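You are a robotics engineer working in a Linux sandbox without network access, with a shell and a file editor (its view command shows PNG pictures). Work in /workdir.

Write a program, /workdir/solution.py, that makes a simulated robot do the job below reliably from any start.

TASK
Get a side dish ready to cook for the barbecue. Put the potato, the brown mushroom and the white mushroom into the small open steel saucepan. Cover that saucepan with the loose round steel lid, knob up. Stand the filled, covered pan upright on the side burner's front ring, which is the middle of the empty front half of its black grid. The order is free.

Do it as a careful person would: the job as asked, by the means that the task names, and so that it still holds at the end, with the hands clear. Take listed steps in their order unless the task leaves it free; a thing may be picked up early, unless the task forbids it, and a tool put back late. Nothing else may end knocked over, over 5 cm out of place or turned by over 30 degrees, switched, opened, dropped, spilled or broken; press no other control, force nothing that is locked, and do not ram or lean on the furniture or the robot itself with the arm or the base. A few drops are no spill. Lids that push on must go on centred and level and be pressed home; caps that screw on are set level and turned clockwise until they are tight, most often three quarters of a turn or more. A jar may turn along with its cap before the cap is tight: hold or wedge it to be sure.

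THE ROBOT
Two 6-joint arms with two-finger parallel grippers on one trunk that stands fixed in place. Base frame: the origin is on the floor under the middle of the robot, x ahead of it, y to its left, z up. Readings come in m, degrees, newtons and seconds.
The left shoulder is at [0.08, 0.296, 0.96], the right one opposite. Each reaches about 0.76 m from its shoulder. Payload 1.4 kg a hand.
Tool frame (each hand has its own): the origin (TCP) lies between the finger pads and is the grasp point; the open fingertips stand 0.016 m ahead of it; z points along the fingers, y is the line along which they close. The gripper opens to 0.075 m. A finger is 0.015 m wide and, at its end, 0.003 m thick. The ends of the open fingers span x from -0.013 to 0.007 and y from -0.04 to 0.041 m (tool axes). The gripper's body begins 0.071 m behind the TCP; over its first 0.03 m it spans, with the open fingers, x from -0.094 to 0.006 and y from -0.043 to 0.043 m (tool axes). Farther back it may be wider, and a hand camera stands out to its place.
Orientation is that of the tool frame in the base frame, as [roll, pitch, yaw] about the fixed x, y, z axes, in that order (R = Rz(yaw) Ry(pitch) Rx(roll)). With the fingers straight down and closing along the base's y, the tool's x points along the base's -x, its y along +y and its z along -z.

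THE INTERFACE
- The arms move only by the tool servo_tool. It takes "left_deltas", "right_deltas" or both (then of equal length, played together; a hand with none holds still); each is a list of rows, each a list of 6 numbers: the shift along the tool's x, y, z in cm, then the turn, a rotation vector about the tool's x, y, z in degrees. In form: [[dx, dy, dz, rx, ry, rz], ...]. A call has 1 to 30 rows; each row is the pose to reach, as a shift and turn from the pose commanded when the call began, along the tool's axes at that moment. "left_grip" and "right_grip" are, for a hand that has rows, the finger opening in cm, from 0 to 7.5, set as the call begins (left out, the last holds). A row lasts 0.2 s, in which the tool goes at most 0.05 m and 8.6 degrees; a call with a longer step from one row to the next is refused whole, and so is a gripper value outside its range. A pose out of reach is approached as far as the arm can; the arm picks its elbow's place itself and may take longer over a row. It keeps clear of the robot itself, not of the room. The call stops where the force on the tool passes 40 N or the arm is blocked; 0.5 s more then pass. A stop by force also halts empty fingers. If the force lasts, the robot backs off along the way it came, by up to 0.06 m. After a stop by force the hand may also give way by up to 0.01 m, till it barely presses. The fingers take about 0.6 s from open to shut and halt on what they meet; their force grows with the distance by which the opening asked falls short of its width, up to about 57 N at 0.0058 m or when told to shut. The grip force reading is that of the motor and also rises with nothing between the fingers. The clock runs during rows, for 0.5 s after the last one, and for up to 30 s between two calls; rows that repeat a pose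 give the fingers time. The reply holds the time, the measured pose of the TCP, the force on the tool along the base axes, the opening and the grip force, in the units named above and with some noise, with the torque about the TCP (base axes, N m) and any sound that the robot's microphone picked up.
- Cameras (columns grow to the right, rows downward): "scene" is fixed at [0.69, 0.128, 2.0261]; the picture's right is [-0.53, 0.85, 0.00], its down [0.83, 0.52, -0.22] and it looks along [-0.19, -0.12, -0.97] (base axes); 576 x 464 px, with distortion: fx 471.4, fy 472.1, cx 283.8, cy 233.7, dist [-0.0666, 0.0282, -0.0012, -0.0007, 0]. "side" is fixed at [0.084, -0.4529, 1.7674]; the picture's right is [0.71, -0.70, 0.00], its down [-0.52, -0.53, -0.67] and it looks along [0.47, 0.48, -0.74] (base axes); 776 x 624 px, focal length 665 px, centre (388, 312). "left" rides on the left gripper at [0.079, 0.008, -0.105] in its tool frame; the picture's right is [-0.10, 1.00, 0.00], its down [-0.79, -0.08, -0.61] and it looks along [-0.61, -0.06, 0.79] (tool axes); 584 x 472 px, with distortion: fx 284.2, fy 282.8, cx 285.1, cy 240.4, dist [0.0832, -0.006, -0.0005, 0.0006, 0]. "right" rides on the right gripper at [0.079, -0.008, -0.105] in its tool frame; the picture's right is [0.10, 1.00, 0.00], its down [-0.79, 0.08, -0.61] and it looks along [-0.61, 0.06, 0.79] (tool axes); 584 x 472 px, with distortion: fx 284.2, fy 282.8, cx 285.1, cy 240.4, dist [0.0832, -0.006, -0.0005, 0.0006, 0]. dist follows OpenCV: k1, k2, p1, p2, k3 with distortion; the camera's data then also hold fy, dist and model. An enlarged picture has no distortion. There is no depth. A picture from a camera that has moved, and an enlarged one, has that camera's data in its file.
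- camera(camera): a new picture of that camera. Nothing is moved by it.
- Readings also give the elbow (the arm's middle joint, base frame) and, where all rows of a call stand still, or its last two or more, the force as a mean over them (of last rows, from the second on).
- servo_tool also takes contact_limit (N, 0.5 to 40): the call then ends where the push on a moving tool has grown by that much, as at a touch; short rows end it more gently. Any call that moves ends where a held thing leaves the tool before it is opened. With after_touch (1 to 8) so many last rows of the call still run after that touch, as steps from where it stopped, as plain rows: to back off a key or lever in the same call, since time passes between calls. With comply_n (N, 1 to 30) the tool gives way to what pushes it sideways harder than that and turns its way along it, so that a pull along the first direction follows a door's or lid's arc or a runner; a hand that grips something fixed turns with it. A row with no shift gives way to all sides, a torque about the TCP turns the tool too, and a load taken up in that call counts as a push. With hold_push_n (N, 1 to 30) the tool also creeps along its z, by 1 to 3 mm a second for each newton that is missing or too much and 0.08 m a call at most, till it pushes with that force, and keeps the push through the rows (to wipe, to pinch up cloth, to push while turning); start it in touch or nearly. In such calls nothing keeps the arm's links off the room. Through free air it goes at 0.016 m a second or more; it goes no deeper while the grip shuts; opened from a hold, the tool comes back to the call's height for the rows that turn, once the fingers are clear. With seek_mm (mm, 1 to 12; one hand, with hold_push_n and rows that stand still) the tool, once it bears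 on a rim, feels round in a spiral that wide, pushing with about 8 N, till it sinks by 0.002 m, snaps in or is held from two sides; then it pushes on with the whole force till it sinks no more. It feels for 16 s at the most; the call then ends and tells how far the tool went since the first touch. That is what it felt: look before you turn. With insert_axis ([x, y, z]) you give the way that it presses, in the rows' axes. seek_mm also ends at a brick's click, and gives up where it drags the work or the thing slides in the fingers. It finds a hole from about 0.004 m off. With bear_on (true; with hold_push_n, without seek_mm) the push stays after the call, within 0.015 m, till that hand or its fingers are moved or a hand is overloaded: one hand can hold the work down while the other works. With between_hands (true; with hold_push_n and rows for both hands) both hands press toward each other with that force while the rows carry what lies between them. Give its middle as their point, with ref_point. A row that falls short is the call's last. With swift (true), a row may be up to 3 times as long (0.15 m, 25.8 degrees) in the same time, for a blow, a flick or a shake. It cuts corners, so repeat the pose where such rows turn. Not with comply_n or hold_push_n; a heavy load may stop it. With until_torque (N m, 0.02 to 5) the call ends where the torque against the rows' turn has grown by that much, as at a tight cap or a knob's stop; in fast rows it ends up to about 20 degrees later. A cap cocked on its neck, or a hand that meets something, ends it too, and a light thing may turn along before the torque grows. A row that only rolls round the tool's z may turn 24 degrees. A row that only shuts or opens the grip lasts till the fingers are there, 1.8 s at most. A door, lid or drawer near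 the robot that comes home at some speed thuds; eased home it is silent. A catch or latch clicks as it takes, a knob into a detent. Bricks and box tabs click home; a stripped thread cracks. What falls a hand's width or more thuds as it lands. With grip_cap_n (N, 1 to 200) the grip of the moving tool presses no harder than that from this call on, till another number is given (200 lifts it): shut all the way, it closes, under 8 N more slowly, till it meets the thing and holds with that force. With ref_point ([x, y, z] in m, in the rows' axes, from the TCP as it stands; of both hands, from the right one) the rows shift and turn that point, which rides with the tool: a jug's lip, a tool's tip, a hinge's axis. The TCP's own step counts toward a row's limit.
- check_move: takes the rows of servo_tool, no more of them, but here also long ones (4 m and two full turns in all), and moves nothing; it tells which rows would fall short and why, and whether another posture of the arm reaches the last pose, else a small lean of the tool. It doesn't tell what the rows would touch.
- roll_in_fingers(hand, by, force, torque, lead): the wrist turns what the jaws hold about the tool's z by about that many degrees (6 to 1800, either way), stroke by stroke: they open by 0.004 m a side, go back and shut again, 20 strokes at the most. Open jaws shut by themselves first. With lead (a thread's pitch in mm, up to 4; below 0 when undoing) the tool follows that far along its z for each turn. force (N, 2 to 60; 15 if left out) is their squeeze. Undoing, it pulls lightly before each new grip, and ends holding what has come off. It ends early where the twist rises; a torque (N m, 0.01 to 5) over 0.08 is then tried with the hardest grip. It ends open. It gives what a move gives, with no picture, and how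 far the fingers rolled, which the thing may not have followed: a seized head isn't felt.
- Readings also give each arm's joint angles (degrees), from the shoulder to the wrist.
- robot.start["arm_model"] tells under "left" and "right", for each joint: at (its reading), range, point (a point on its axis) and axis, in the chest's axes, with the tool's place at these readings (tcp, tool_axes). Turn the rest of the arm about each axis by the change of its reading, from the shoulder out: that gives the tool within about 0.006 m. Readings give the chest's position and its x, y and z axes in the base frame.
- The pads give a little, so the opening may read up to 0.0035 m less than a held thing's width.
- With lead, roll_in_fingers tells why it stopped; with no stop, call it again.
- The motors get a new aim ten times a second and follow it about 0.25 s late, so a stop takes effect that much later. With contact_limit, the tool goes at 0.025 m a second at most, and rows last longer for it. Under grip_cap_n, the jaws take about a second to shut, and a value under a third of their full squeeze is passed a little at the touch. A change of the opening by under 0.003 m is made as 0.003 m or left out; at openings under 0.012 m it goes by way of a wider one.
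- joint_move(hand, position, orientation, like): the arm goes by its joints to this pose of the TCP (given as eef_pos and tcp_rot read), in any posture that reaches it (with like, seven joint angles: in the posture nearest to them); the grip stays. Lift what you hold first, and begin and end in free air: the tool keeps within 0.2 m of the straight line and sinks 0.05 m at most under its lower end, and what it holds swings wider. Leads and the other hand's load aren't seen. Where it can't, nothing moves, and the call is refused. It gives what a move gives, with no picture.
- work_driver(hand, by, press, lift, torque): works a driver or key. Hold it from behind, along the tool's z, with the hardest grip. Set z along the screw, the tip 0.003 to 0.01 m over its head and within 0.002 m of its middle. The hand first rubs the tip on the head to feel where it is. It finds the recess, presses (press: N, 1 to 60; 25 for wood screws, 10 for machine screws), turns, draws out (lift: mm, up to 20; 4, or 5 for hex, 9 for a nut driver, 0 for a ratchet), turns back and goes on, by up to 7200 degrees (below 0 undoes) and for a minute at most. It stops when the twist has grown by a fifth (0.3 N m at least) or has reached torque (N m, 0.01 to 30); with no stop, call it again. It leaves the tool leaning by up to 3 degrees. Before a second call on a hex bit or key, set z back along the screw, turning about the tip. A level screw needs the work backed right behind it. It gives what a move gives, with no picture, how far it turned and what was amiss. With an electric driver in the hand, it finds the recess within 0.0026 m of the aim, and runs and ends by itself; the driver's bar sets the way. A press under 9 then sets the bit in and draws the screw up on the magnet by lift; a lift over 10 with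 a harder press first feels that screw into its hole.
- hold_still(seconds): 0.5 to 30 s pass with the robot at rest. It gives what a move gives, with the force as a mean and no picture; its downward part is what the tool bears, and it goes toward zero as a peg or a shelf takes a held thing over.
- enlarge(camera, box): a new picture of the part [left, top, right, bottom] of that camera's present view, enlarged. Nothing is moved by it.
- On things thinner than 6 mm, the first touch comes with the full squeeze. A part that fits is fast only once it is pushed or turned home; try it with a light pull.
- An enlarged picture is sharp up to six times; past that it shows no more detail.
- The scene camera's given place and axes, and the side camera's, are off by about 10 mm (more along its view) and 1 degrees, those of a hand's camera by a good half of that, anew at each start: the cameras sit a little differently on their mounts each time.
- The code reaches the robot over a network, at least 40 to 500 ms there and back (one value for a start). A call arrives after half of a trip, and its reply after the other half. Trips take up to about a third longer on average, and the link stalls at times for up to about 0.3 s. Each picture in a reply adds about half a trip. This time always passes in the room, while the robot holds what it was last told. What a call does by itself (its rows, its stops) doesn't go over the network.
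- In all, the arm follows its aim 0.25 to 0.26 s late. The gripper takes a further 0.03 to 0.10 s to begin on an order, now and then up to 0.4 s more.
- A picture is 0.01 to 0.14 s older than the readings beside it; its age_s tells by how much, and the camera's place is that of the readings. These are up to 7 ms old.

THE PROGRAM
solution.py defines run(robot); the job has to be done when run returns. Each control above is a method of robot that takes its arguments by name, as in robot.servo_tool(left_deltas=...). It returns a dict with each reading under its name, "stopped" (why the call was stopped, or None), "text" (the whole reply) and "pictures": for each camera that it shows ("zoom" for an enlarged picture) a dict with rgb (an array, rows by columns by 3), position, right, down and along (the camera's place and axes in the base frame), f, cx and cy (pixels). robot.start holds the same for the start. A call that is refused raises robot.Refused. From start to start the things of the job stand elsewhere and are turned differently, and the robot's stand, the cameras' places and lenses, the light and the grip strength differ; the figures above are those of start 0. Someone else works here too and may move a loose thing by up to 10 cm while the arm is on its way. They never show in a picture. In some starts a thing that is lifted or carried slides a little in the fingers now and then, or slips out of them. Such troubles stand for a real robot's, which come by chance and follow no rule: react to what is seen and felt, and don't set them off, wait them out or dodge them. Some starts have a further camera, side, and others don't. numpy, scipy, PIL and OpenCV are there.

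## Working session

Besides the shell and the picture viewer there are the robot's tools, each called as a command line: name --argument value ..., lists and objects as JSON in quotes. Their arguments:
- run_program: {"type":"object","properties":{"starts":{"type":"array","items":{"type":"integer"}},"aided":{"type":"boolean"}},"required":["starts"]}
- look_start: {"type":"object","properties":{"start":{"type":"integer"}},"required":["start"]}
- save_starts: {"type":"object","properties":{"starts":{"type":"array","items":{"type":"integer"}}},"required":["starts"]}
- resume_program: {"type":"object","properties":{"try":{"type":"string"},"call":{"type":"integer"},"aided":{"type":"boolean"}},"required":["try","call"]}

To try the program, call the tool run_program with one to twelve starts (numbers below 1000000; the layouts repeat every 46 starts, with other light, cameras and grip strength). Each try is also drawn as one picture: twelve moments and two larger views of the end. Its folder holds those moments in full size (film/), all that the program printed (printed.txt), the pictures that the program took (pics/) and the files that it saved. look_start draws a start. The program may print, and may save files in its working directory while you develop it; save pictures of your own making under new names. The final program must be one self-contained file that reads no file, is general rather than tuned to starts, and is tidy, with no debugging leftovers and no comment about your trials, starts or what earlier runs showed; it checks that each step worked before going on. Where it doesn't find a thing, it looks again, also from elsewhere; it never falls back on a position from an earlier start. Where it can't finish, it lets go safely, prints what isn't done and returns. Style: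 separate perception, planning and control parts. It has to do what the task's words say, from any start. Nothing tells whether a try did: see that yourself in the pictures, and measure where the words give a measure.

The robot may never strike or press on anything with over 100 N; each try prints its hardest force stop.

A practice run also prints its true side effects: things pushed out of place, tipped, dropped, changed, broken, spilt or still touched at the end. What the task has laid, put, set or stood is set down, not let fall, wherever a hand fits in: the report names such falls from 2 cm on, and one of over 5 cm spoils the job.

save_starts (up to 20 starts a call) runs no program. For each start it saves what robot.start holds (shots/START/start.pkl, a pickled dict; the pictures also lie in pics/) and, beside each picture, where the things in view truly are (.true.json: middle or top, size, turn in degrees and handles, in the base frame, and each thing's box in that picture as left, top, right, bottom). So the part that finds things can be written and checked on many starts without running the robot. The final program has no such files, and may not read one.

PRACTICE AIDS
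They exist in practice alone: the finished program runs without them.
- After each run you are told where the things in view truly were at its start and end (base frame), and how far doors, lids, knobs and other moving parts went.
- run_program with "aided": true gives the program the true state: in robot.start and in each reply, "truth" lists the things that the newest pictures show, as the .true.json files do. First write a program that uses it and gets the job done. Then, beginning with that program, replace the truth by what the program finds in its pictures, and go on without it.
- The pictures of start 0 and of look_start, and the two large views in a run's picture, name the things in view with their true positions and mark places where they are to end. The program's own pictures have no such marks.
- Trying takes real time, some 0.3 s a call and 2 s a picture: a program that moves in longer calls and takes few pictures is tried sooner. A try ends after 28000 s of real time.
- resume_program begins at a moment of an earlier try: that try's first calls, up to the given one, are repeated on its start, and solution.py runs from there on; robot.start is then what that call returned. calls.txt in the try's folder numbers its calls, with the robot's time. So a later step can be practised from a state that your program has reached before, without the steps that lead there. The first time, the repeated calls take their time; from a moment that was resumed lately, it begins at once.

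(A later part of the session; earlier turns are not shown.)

```bash
cd /workdir && cat src/f_control.py
```

```text
# ----------------------------------------------------------------------------------------------
# Control: an arm that follows poses, allowing for its joint errors, friction and sag
# ----------------------------------------------------------------------------------------------

class Arm:
    """Joints are as read; with offsets added they are the true ones, and bias is what the command adds."""
    USUAL_OFFSETS = np.array([0, 1.0, -0.5, 1.0, 0, 0]) * DEG
    MOST_ROWS = 30

    def __init__(self, robot, hand):
        self.robot, self.hand = robot, hand
        self.offsets, self.bias = self.USUAL_OFFSETS, np.zeros(6)
        self.load = self.grip = None
        self.weight, self.weight_point = 0.0, np.zeros(3)
        self.note(robot.start)
        self.command = self.joints

    def note(self, reply):
        self.reading = shift(*reply[f"{self.hand}_eef_pos"])
        self.reading[:3, :3] = Rotation.from_euler("xyz", reply[f"{self.hand}_tcp_rot"], degrees=True).as_matrix()
        self.joints = solve_joints(self.hand, self.reading)[0]
        self.opening, self.pressure = reply[f"{self.hand}_gripper_width"], reply[f"{self.hand}_grip_force"]
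        self.posture = reply[f"{self.hand}_joint angles"]

    @property
    def pose(self):
        return forward(self.hand, self.joints + self.offsets)

    def commands_for(self, poses):
        joints = solve_joints(self.hand, poses)[0] - self.offsets
        commands = joints - sag(self.hand, joints, self.weight_point, self.weight) + self.bias
        return np.clip(commands, JOINT_LOW + 1.5 * DEG, JOINT_HIGH - 1.5 * DEG)

    def send(self, commands, opening=None, **options):
        """One call that runs through joint commands."""
        relative = inverse(forward(self.hand, self.command)) @ forward(self.hand, commands)
        turns = Rotation.from_matrix(relative[:, :3, :3]).as_rotvec(degrees=True)
        options[f"{self.hand}_deltas"] = np.column_stack([100 * relative[:, :3, 3], turns]).tolist()
        if opening is not None:
            options[f"{self.hand}_grip"] = float(np.clip(100 * opening, 0, 7.5))
        reply = self.robot.servo_tool(**options)
        self.note(reply)
        if reply["stopped"] or "out of reach" in reply["text"]:
            self.bias = np.zeros(6)
            self.command = self.commands_for(self.pose)
            self.anchor()
            raise Trouble(f"the {self.hand} arm was stopped")
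        self.command = commands[-1]

    def follow(self, poses, speed=0.11, at_once=False):
        """Moves smoothly through true poses at up to that speed, or at once: in a single call."""
        way = np.vstack([np.linspace(self.command, self.commands_for(poses[0]), 8), self.commands_for(poses[1:])])
        frames = forward(self.hand, way)
        steps = np.array([change_between(*pair) for pair in zip(frames, frames[1:])])
        rows = np.r_[0, np.cumsum(np.maximum(norm(steps[:, :3]), 0.25 * norm(steps[:, 3:])) / (0.2 * speed) + 1e-6)]
        calls = 1 if at_once else int(np.ceil(rows[-1] / 22))
        count = min(int(np.ceil(1.25 * rows[-1] / calls)) + 2, self.MOST_ROWS)
        paces = np.minimum(np.minimum(np.arange(count), np.arange(count)[::-1]) + 0.7, 0.2 * count + 1)
        for call in range(calls):
            stops = (call + np.cumsum(paces) / paces.sum()) / calls * rows[-1]
            self.send(resampled(way, np.interp(stops, rows, np.arange(len(way)))))

    def move(self, pose, speed=0.06):
        self.follow(between(self.pose, pose, np.linspace(0, 1, 12)), speed)

    def settle(self, pose, tolerance=2 * MM, tries=3):
        """Adds to the command until the hand rests at the pose, unless something is in its way."""
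        for _ in range(tries):
            start, error = self.pose, change_between(self.pose, pose)
            if max(norm(error[:3]), 0.1 * norm(error[3:])) < tolerance:
                break
            missing = solve_joints(self.hand, pose)[0] - self.joints - self.offsets
            self.bias = self.bias + self.command + 0.8 * missing - self.commands_for(pose)
            self.send(np.linspace(self.command, self.commands_for(pose), 4)[1:])
            if norm(error[:3]) > 0.011 and change_between(start, self.pose)[:3] @ unit(error[:3]) < 0.0015:
                self.relax(self.weight)
                raise Trouble(f"the {self.hand} hand has met something")

    def relax(self, weight=0.0):
        """Takes away all push and pull but that for a weight, so that the hand stays where it is."""
        self.weight, self.bias = weight, np.zeros(6)
        self.move(self.pose, 0.03)

    def set_fingers(self, opening, force=200.0):
        """A stop does no harm here, since the arm is to stand still anyway."""
        with contextlib.suppress(Trouble):
            self.send(np.array([self.command] * 2), opening, grip_cap_n=force)

    def wait(self, seconds=0.5):
        self.note(self.robot.hold_still(seconds=seconds))

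    def pinch(self, width, force):
        """Closes on a soft thing: the fingers try ever narrower openings until it presses back."""
        for opening in np.arange(width - 1.4 * MM, 0.7 * width, -MM):
            self.set_fingers(opening + 6 * MM, force)
            self.set_fingers(opening, force)
            self.wait()
            if self.pressure > 1.7:
                break

    def anchor(self):
        """Makes the robot's commanded pose equal to the one kept here."""
        pose = forward(self.hand, self.command)
        angles = Rotation.from_matrix(pose[:3, :3]).as_euler("xyz", degrees=True)
        try:
            self.note(self.robot.joint_move(hand=self.hand, position=pose[:3, 3].tolist(),
                                            orientation=angles.tolist(), like=list(self.posture)))
        except self.robot.Refused:
            self.command = self.joints
```

```bash
cd /workdir && cat src/g_job.py
```

```text
class Worker:
    """One hand at work: it takes things up and sets them down, guided by the cameras."""
    LOOKOUT = np.array([0, -20, 90, 82, 0, 0]) * DEG
    WORST_COST, HEAVY, SLACK = 150, 5.0, 0.7

    def __init__(self, world, hand):
        self.world, self.hand, self.arm = world, hand, world.arms[hand]
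        self.way_out, self.opening = None, Gripper.WIDE
        self.awake = self.at_rest = self.alarmed = False

    def get_ready(self):
        if not self.awake:
            self.wake()
        elif not self.at_rest:
            self.recover()

    def wake(self):
        """Brings the hand up to its lookout and calibrates its camera."""
        arm, world = self.arm, self.world
        world.calibrate_mount(self.hand, world.robot.start["pictures"][self.hand])
        if arm.pose[2, 3] < 0.97:
            arm.move(drawn_back(self.hand, arm.pose, 0.02, 0.985 - arm.pose[2, 3]), 0.12)
        self.park()
        world.calibrate_mount(self.hand, world.robot.camera(camera=self.hand)["pictures"][self.hand])
        self.awake = True

    def way(self, start, end):
        arm, world = self.arm, self.world
        load = world.things.get(arm.load)
        return plan_way(self.hand, start, end, round(arm.opening, 2), world.standing(), load, arm.grip)[1]

    def park(self, swing=0.0):
        self.arm.bias, self.way_out, self.at_rest = np.zeros(6), None, False
        self.arm.follow(self.way(self.arm.pose, forward(self.hand, self.LOOKOUT + [swing, 0, 0, 0, 0, 0])))
        self.arm.anchor()
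        self.at_rest = True

    def step_aside(self, angle):
        """Swings the arm outward about its base, so that it hides other things and sees other things."""
        arm, swing = self.arm, angle if self.hand == "left" else -angle
        if not arm.load:
            self.park(swing)
        elif arm.weight < self.HEAVY:
            base = shift(*ARM_BASE[self.hand])
            high = lifted(self.hand, arm.pose, 0.01, max(COUNTER + 0.19 - arm.pose[2, 3], 0))
            arm.move(high)
            arm.follow(base @ turn("z", np.linspace(0, swing, 12)) @ inverse(base) @ high)

    def watch(self, name, overhead=False):
        """Corrects the estimates round a thing. A doubt of the hand's camera alone is heeded once."""
        close = self.world.look_at(name, self.hand) if name != "side burner" else None
        above = self.world.look_at(name, "scene") if overhead or close is False else None
        if above is False or close is False and above is None and not self.alarmed:
            self.alarmed = True
            raise Trouble(f"the {name} is not where it was")

    def revise(self, family, row):
        cost, row = replan(family, row)
        if cost > self.WORST_COST:
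            raise Trouble(f"the {family.name} cannot be moved as planned")
        return row

    def go(self, pose, speed=0.05):
        self.arm.move(pose, speed)
        self.arm.settle(pose)

    def holds(self, name):
        """Whether the fingers press on something of the thing's width; a slack grip is tightened once."""
        arm, thing = self.arm, self.world[name]
        if arm.pressure < self.SLACK:
            arm.set_fingers(arm.opening - 3 * MM, thing.squeeze)
            arm.wait()
        return arm.pressure >= self.SLACK and 0.68 < arm.opening / thing.width < 1.25

    def approach(self, family, row):
        """Brings the hand to the thing in stages, with a look after each; returns the revised row."""
        arm, name = self.arm, family.name

        def stage(fraction):
            target, stand_off = family.poses(row[None])
            return between(stand_off[0], target[0], [fraction])[0]

        self.opening, self.at_rest = family.opening, False
        arm.set_fingers(self.opening)
        way = self.way(arm.pose, stage(0))
        arm.follow(way[:max(np.argmax(norm(way[:, :3, 3] - way[-1, :3, 3]) < 0.08), 2)])
        self.watch(name, overhead=True)
        row = self.revise(family, row)
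        arm.follow(self.way(arm.pose, stage(0)))
        arm.settle(stage(0))
        self.watch(name, overhead=True)
        row = self.revise(family, row)
        self.way_out = stage(0)
        for fraction in (0.5, 1):
            self.go(stage(fraction))
            self.watch(name)
        arm.settle(stage(1))
        return row

    def slide(self, slide, row):
        arm, world = self.arm, self.world
        row = self.approach(slide, row)
        pull = slide.pulls(row[None])[0]
        nip, stand_off = (poses[0] for poses in slide.poses(row[None]))
        arm.set_fingers(0, slide.SQUEEZE)
        if not 0.005 < arm.opening < 0.022:
            raise Trouble("the fingers did not close on the lid")
        world.put(world["lid"].at(pull @ world["lid"].pose), spread(10, 1, 1, 3))
        self.way_out = None
        arm.move(pull @ nip, 0.04)
        arm.set_fingers(self.opening)
        arm.move(pull @ stand_off)
        self.park()

    def transfer(self, transfer, row):
        row = self.approach(transfer, row)
        self.grip(transfer.name)
        self.deliver(transfer.place, transfer.split(row)[1])

    def deliver(self, place, row=None):
        self.at_rest = False
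        self.set_down(place, self.carry_to(place, row))
        self.park()
        self.alarmed = False

    def grip(self, name):
        """Closes the fingers, which centres the thing between them."""
        arm, world, thing = self.arm, self.world, self.world[name]
        if thing.soft_width:
            arm.pinch(thing.soft_width, thing.squeeze)
        else:
            arm.set_fingers(0, thing.squeeze)
        if not self.holds(name):
            raise Trouble(f"the fingers did not close on the {name}")
        grip = inverse(arm.pose) @ thing.pose
        held_point = min(carry(grip, thing.grip_points(np.linspace(0, 1, 21))), key=norm)
        arm.grip, arm.load = shift(0, -held_point[1], 0) @ grip, name
        world.belief.reset(name, 2.5 * thing.creep)
        world.look_at(name, self.hand)

    def carry_to(self, place, row):
        """Lifts the thing and takes it to the entry of its place; a heavy one without a halt."""
        arm, thing = self.arm, self.world[self.arm.load]
        cost, row = plan(place) if row is None else replan(place, row)
        if cost > 4:
            cost, row = min((cost, row), plan(place), key=lambda option: option[0])
        if cost > self.WORST_COST:
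            raise Trouble(f"the {thing.name} cannot be set down as it is held")
        heavy = thing.weight > self.HEAVY
        clear = lifted(self.hand, arm.pose, 0.005, 0.065 if heavy else 0.035)
        way = self.way(clear, place.poses(row[None])[1][0])
        arm.weight, arm.weight_point = thing.weight, carry(arm.grip, thing.weight_point[None])[0]
        self.way_out = None
        arm.follow(np.vstack([between(arm.pose, clear, np.linspace(0, 0.9, 8)), way]), at_once=heavy)
        return row

    def set_down(self, place, row):
        """Lowers the thing in stages, with a look before each; a heavy one is let go only once it stands."""
        arm, world, name = self.arm, self.world, self.arm.load
        heavy = arm.weight > self.HEAVY

        def stage(fraction):
            release, entry = place.poses(row[None])
            return between(entry[0], release[0], [fraction])[0]

        for fraction in (0, 0.45, 0.75) if heavy else (0, 0.5, 0.85, 1):
            if not self.holds(name):
                raise Trouble(f"the {name} has slipped out")
            self.watch(place.base, overhead=fraction == 0 or not isinstance(place, IntoPan))
            row = self.revise(place, row)
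            self.way_out = stage(0)
            self.go(stage(fraction), 0.04)
        self.watch(place.base, overhead=not isinstance(place, IntoPan))
        if heavy:
            arm.weight, arm.bias = 0.0, np.zeros(6)
            arm.move(stage(1), 0.02)
            arm.relax()
        else:
            arm.settle(stage(1))
        self.way_out = place.exits(arm.pose, stage(0))
        self.opening = max(place.opening, arm.opening + place.LOOSENING)
        self.let_go(place.rest_level(world[name].pose))
        arm.move(self.way_out)

    def let_go(self, level):
        """Opens the fingers; the thing is expected at that level under them."""
        arm, world = self.arm, self.world
        thing = world[arm.load].tumbled()
        arm.load, arm.weight = None, 0.0
        world.put(thing.resting(*thing.position[:2], heading(thing.pose), level - thing.rest_height), thing.unrest)
        if world.knows("saucepan"):
            world.stow_vegetables()
        arm.set_fingers(self.opening)

    def recover(self):
        """After trouble: finds out whether the hand still holds its thing, and backs away."""
        arm, world = self.arm, self.world
        if arm.load:
            thing = world[arm.load]
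            arm.wait(1.5)
            if not self.holds(thing.name):
                self.let_go(world.floor_under(thing) + thing.rest_height)
        else:
            arm.relax()
            arm.set_fingers(self.opening)
        way_out, self.way_out = self.way_out, None
        if way_out is not None:
            arm.move(way_out)
        if not arm.load:
            self.park()
        self.at_rest = True

    def put_away(self):
        """Frees the hand: it sets its thing on the counter, or else lowers it where it is."""
        arm, world = self.arm, self.world
        if arm.load:
            try:
                self.deliver(OnCounter(world, self.hand, arm.load))
            except (Trouble, world.robot.Refused):
                self.recover()
        if arm.load:
            thing = world[arm.load]
            level = world.floor_under(thing) + thing.rest_height
            arm.weight = 0.0
            arm.move(raised(arm.pose, level - thing.position[2]), 0.03)
            self.way_out = arm.pose @ shift(0, 0, -0.06)
            self.let_go(level)
            self.recover()


# ----------------------------------------------------------------------------------------------
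# The job
# ----------------------------------------------------------------------------------------------

class Job:
    MOST_STEPS, GOOD_COST, FAIR_COST = 18, 4, 8
    MUSHROOMS = ("brown mushroom", "white mushroom")

    def __init__(self, robot):
        self.world = World(robot, {hand: Arm(robot, hand) for hand in HANDS})
        self.workers = {hand: Worker(self.world, hand) for hand in HANDS}
        self.troubles = (Trouble, robot.Refused)
        self.easings = {"potato": 1, "lid": 3}

    def survey(self):
        """Finds all things; where one is not found, the arms step aside and the hands' cameras help."""
        world, fresh = self.world, not self.world.knows("side burner")
        for thing in world.standing("side burner"):
            world.belief.loosen(thing.name, spread(2, 0, 0, 2))
        for angle in np.array([0, 25, -20]) * DEG:
            if angle:
                for worker in self.workers.values():
                    worker.step_aside(angle)
            world.search("scene")
            if world.is_standing("saucepan"):
                world.inspect_pan()
            for hand in HANDS:
                if angle and world.unknown():
                    world.search(hand)
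            if not world.unknown():
                break
        else:
            raise Trouble("not found: " + ", ".join(world.unknown()))
        if fresh:
            for hand in HANDS:
                world.look_at("saucepan", hand)

    def open_steps(self):
        """What is not done yet, in order: each thing with the kind of its place."""
        world = self.world
        steps = [("potato", PotatoIntoPan), *((name, MushroomIntoPan) for name in self.MUSHROOMS), ("lid", OnPan)]
        steps = [(name, place_kind) for name, place_kind in steps if name not in world.riders]
        if not world.is_standing("saucepan") or norm(world["saucepan"].position - world["side burner"].ring) > 0.02:
            steps.append(("saucepan", OnRing))
        return steps

    def best_transfer(self, steps):
        """The cost, the row and the family of the best way to do one of some steps; the nearer hand comes first."""
        options = []
        for name, place_kind in steps:
            distances = {hand: norm(self.world[name].position - ARM_BASE[hand]) for hand in HANDS}
            for rank, hand in enumerate(sorted(HANDS, key=distances.get)):
                if (rank == 0 or distances[hand] < 0.8) and all(option[0] > self.GOOD_COST for option in options):
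                    transfer = Transfer(self.world, hand, name, place_kind)
                    options.append((*plan(transfer), transfer))
        return min(options, key=lambda option: option[0])

    def ease(self, name, hand, cost):
        """Slides a far lid nearer, or lays an awkward potato better; tells whether it did."""
        worker = self.workers[hand]
        if not self.easings.get(name) or self.world.floor_under(self.world[name]) > COUNTER:
            return False
        if name == "lid" and cost > self.GOOD_COST:
            family, act = Slide(self.world, hand), worker.slide
        elif name == "potato" and cost > self.FAIR_COST:
            family, act = Transfer(self.world, hand, name, OnCounter), worker.transfer
        else:
            return False
        easing_cost, row = plan(family)
        if easing_cost < cost:
            act(family, row)
            self.easings[name] -= 1
        return easing_cost < cost

    def do_next(self, steps):
        for hand, worker in self.workers.items():
            if worker.arm.load:
                name = worker.arm.load
                return worker.deliver(dict(steps)[name](self.world, hand, name))
        cost, row, transfer = self.best_transfer([step for step in steps if step[1] is steps[0][1]])
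        if not self.ease(transfer.name, transfer.hand, cost):
            if cost > Worker.WORST_COST:
                raise Trouble(f"the {transfer.name} is out of reach")
            self.workers[transfer.hand].transfer(transfer, row)

    def run(self):
        for _ in range(self.MOST_STEPS):
            try:
                for worker in self.workers.values():
                    worker.get_ready()
                self.survey()
                if not self.open_steps():
                    print("Done: the filled and covered saucepan stands on the front ring.")
                    return
                self.do_next(self.open_steps())
            except self.troubles as trouble:
                print(f"Trouble: {trouble}.")
        self.give_up()

    def give_up(self):
        for worker in self.workers.values():
            try:
                worker.get_ready()
                worker.put_away()
            except self.troubles as trouble:
                print(f"Trouble: {trouble}.")
        for name, place_kind in self.open_steps():
            print(f"Not done: the {name} is not {place_kind.words}.")


def run(robot):
    Job(robot).run()
```

```bash
cd /workdir && cat src/d_world.py
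```

```text
# ----------------------------------------------------------------------------------------------
# Perception: where the things and the hands are
# ----------------------------------------------------------------------------------------------

class Belief:
    """The joint covariance of six error terms for each camera, arm and thing."""

    def __init__(self, names):
        self.slots = {name: 6 * k + np.arange(6) for k, name in enumerate(names)}
        self.covariance = np.eye(6 * len(names))

    def rows(self, names):
        return np.concatenate([self.slots[name] for name in names])

    def of(self, names):
        return self.covariance[np.ix_(self.rows(names), self.rows(names))]

    def loosen(self, name, deviations):
        self.covariance[self.slots[name], self.slots[name]] += np.square(deviations)

    def reset(self, name, deviations):
        self.covariance[self.slots[name]] = self.covariance[:, self.slots[name]] = 0
        self.loosen(name, deviations)

    def absorb(self, names, fit):
        """Takes in a fit of some errors and returns what follows from it for all of them."""
        prior = self.of(names)
        gain = np.linalg.solve(prior, self.covariance[self.rows(names)]).T
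        self.covariance -= gain @ (prior - fit.covariance) @ gain.T
        changes = gain @ fit.parameters
        return {name: changes[slot] for name, slot in self.slots.items()}


class World:
    """The best estimate of the things' poses, of the arms' joint errors and of the cameras' mounts.

    Riders are the things in the pan and the lid that closes it; their poses are kept in the pan's frame.
    """
    JOINT_ERROR = np.array([0.8, 1.0, 1.2, 1.5, 1.5, 1.2]) * DEG
    JOINT_PLAY = np.array([0.35, 0.3, 0.35, 0.5, 0.5, 0.5]) * DEG
    WORK_AREA = (0.3, -0.8), (1.1, 0.7)
    LEAST_SEEN, LEAST_SUPPORT, FOUND_SUPPORT = 20, 0.35, 0.55

    def __init__(self, robot, arms):
        self.robot, self.arms, self.things = robot, arms, make_things()
        self.belief = Belief(["scene", *HANDS, *self.things])
        self.belief.reset("scene", spread(10, 16, 0.8, 0.8))
        self.scene = Picture.from_reply(robot.start["pictures"]["scene"])
        self.mounts, self.last_joints, self.riders = {}, {}, {}
        for hand in HANDS:
            self.belief.reset(hand, self.JOINT_ERROR)

    def __getitem__(self, name):
        if name in self.riders:
            return self.things[name].at(self["saucepan"].pose @ self.riders[name])
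        for arm in self.arms.values():
            if arm.load == name:
                return self.things[name].at(arm.pose @ arm.grip)
        return self.things[name]

    def knows(self, name):
        """Whether a thing has a known place of its own."""
        return self.things[name].pose is not None

    def unknown(self):
        return [name for name in self.things if not self.knows(name) and name not in self.riders]

    def is_standing(self, name):
        return self.knows(name) and all(arm.load != name for arm in self.arms.values())

    def contents(self):
        return [self[name] for name in self.riders if name != "lid"]

    def standing(self, *without):
        """The things whose places are known and that no hand holds."""
        names = [name for name in self.things if self.is_standing(name) and name not in without]
        return [self[name] for name in names] + (self.contents() if "saucepan" in names else [])

    def floor_under(self, thing):
        """The level at which a thing would come to rest if it were let go."""
        if thing.name != "saucepan" and self.knows("saucepan") and self["saucepan"].holds(thing):
            return self["saucepan"].position[2] + (Pan.HEIGHT if thing.name == "lid" else Pan.FLOOR)
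        return self["side burner"].floor_under(thing.position)

    def room_for(self, thing, poses):
        """How far a thing at these poses on the counter would be from the other things and from the edges."""
        points = carry(poses, thing.hull)
        return np.minimum(clearance(points, self.standing(thing.name, "side burner")),
                          self["side burner"].from_edges(points).min(axis=-1))

    def put(self, thing, deviations):
        self.forget(thing.name)
        self.things[thing.name] = thing
        self.belief.reset(thing.name, deviations)

    def forget(self, name):
        self.things[name] = self.things[name].at(None)
        self.riders.pop(name, None)
        if name == "lid":
            self.things["saucepan"].lid = None

    def stow(self, thing):
        """From now on the thing goes wherever the pan goes."""
        self.forget(thing.name)
        self.riders[thing.name] = inverse(self["saucepan"].pose) @ thing.pose
        if thing.name == "lid":
            self.things["saucepan"].lid = thing.at(self.riders["lid"])

    def stow_vegetables(self):
        for name, thing in list(self.things.items()):
            if isinstance(thing, Vegetable) and self.is_standing(name) and self["saucepan"].holds(thing):
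                self.stow(thing)

    def calibrate_mount(self, hand, data):
        """Finds the camera's true place on the hand from the outline of the fingers; the best result is kept."""
        arm, picture = self.arms[hand], Picture.from_reply(data)
        nominal = inverse(arm.reading) @ picture.pose
        fitter = OutlineFit(picture, [Fingers(arm.opening)], lambda change: [inverse(nudged(nominal, change))],
                            np.diag(spread(5, 5, 0.5, 0.5) ** 2))
        along = np.r_[nominal[:3, 2], 0, 0, 0]
        fit = max((fitter.search(start=depth * MM * along) for depth in (-10, 0, 10)), key=lambda fit: fit.score)
        if fit.support[0] > self.mounts.get(hand, (None, -1))[1]:
            self.mounts[hand] = nudged(nominal, fit.parameters), fit.support[0]

    def eye(self, camera):
        return self.scene.pose if camera == "scene" else self.arms[camera].pose @ self.mounts[camera][0]

    def take(self, camera, around=None, half_width=0.17):
        """A new picture, enlarged round a point if one is given, with its camera's best known pose."""
        if around is None:
            picture = Picture.from_reply(self.robot.camera(camera=camera)["pictures"][camera])
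        else:
            half = half_width * self.scene.focal[0] / norm(around - self.scene.pose[:3, 3])
            middle = np.clip(self.scene.project(around), half, self.scene.size - half)
            box = [int(edge) for edge in (*(middle - half), *(middle + half))]
            picture = Picture.from_reply(self.robot.enlarge(camera=camera, box=box)["pictures"]["zoom"])
        picture.pose = self.eye(camera)
        for hand, arm in self.arms.items():
            for part in Gripper.convex_parts(arm.opening):
                picture.hide(carry(arm.pose, part), 2 * MM if hand == camera else 6 * MM)
            if hand != camera:
                centres, radii = Gripper.body_balls()
                balls = [*zip(carry(arm.pose, centres), radii), *zip(*arm_balls(hand, arm.joints + arm.offsets))]
                for centre, radius in balls:
                    picture.hide(centre[None], radius + 6 * MM)
        return picture

    def fit(self, picture, camera, names, screens):
        """The errors of a camera, of the arms and of things that best explain a picture; and their names."""
        holders = {arm.load: hand for hand, arm in self.arms.items() if arm.load in names}
        hands = [hand for hand in HANDS if hand == camera or hand in holders.values()]
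        slots = ["scene"] * (camera == "scene") + hands + names

        def placing(errors):
            errors = dict(zip(slots, errors.reshape(-1, 6)))
            tools = {hand: forward(hand, self.arms[hand].joints + self.arms[hand].offsets + errors[hand])
                     for hand in hands}
            eye = inverse(nudged(picture.pose, errors[camera]) if camera == "scene"
                          else tools[camera] @ self.mounts[camera][0])
            return [eye @ (tools[holders[name]] @ nudged(self.arms[holders[name]].grip, errors[name])
                           if name in holders else nudged(self.things[name].pose, errors[name])) for name in names]

        things, screens = [self.things[name] for name in names], [self[name] for name in screens]
        return OutlineFit(picture, things, placing, self.belief.of(slots), screens).search(), slots

    def match(self, picture, camera, names, least_support, screens=()):
        """Tells of each thing in good view whether it is near its place; if all are, the fit is taken in."""
        fit, slots = self.fit(picture, camera, names, screens)
        verdicts = {name: bool(support >= least_support)
                    for name, seen, support in zip(names, fit.seen, fit.support) if seen >= self.LEAST_SEEN}
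        if all(verdicts.values()):
            self.apply(self.belief.absorb(slots, fit))
            picture.pose = self.eye(camera)
        return verdicts

    def correct(self, picture, camera, names, sought):
        """Corrects the estimates by a picture and gives the verdicts; sought things get a second, wider search."""
        for hand, arm in self.arms.items():
            travel = np.abs(arm.joints - self.last_joints.get(hand, 0)).max()
            self.last_joints[hand] = arm.joints
            self.belief.loosen(hand, self.JOINT_PLAY * np.clip(travel / (15 * DEG), 0.4 * (hand == camera), 1.3))
            if arm.load:
                self.belief.loosen(arm.load, self[arm.load].creep)
        names = [name for name in names if self.knows(name) and picture.shows(picture.outline(self[name])[0]).any()]
        for name in names:
            self.belief.loosen(name, spread(0.5, 0, 0, 0.2))
        verdicts, doubtful = {}, []
        while names and not all((verdicts := self.match(picture, camera, names, self.LEAST_SUPPORT)).values()):
            doubtful += [name for name in verdicts if not verdicts[name]]
            names = [name for name in names if name not in doubtful]
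        for name in doubtful:
            verdicts[name] = False
            if name in sought:
                self.belief.loosen(name, spread(10, 3, 3, 10))
                verdicts.update(self.match(picture, camera, [name], self.FOUND_SUPPORT, names))
        return verdicts

    def apply(self, changes):
        self.scene.pose = nudged(self.scene.pose, changes["scene"])
        for name, thing in self.things.items():
            if self.knows(name):
                self.things[name] = thing.at(nudged(thing.pose, changes[name]))
        for hand, arm in self.arms.items():
            arm.offsets = arm.offsets + changes[hand]
            if arm.load:
                arm.grip = nudged(arm.grip, changes[arm.load])

    def look_at(self, name, camera):
        """Looks at a thing and its neighbours. Tells whether it is still there, or None if it is out of sight."""
        spot = self[name].spot
        names = [other for other in self.things if self.knows(other)
                 and (camera == "scene" if other == "side burner" else norm(self[other].position - spot) < 0.2)]
        return self.correct(self.take(camera, spot if camera == "scene" else None), camera, names, [name]).get(name)

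    def find(self, picture):
        """Searches a picture for things whose places are not known, and enters those that it finds."""
        view = picture.from_above(*self.WORK_AREA, 1.5 * MM)
        loose = spread(50, 0.5, 0.2, 5)
        if not self.knows("side burner"):
            for place in likely_places(view, self.things["side burner"], lambda place: True, 1):
                support, burner = fit_place(picture, at_front_end(view, fit_place(picture, place)[1]))
                if support > self.FOUND_SUPPORT:
                    self.put(burner, loose)
        if not self.knows("side burner"):
            return
        burner, others = self["side burner"], self.standing("side burner")

        def allowed(place):
            return (burner.is_work_area(place.position) and place.shows_in(picture)
                    and not any(place.overlaps(other) for other in others))

        def rated(place):
            """A pan needs a handle, and any outline finds some edges on the grid."""
            floor = burner.floor_under(place.position)
            handle, place = along_handle(view, place) if isinstance(place, Pan) else (0.1, place)
            support, place = fit_place(picture, on_floor(picture, place, floor), others)
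            return support + handle - 0.1 - 0.15 * (floor > COUNTER), place

        options = []
        for name in self.unknown():
            fits = map(rated, likely_places(view, self.things[name], allowed, 3))
            options.append([(0, None)] + [(merit, place) for merit, place in fits if merit > self.FOUND_SUPPORT])
        for choice in sorted(itertools.product(*options), key=lambda choice: -sum(merit for merit, _ in choice)):
            places = [place for _, place in choice if place]
            if not any(one.overlaps(other) for one, other in itertools.combinations(places, 2)):
                for place in places:
                    self.put(place, loose)
                return

    def search(self, camera):
        """Checks the known things in a new picture and searches it for the others."""
        picture, names = self.take(camera), list(self.things)
        if camera == "scene":
            for name, there in self.correct(picture, camera, names, names).items():
                if not there and name != "side burner" and self.is_standing(name):
                    self.forget(name)
        if self.unknown():
            self.find(picture)
            if not self.knows("saucepan") and "lid" in self.riders:
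                self.forget("lid")
                self.find(picture)
            self.correct(picture, camera, names if camera == "scene" else names[1:], names)

    def inspect_pan(self):
        """Looks closely from above, to see how the lid sits on the pan or else what lies in it."""
        if "lid" in self.riders:
            self.put(self["lid"], spread(3, 1, 1, 3))
        covered = self.is_standing("lid") and self["saucepan"].holds(self["lid"])
        expected = [] if covered else self.contents()
        for thing in expected:
            self.put(thing, thing.unrest)
        picture, names = self.take("scene", self["saucepan"].position), list(self.things)
        verdicts = self.correct(picture, "scene", names, names)
        unseen = [thing for thing in expected if verdicts.get(thing.name) is False]
        if covered and any(thing.brown and thing.shows_in(picture) for thing in self.contents()):
            self.forget("lid")
        elif covered and self["saucepan"].is_closed_by(self["lid"]):
            self.stow(self["lid"])
        for thing in unseen:
            self.forget(thing.name)
        if self.unknown():
            self.find(self.take("scene"))
        for thing in unseen:
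            if not self.knows(thing.name):
                self.stow(thing)
        self.stow_vegetables()
```

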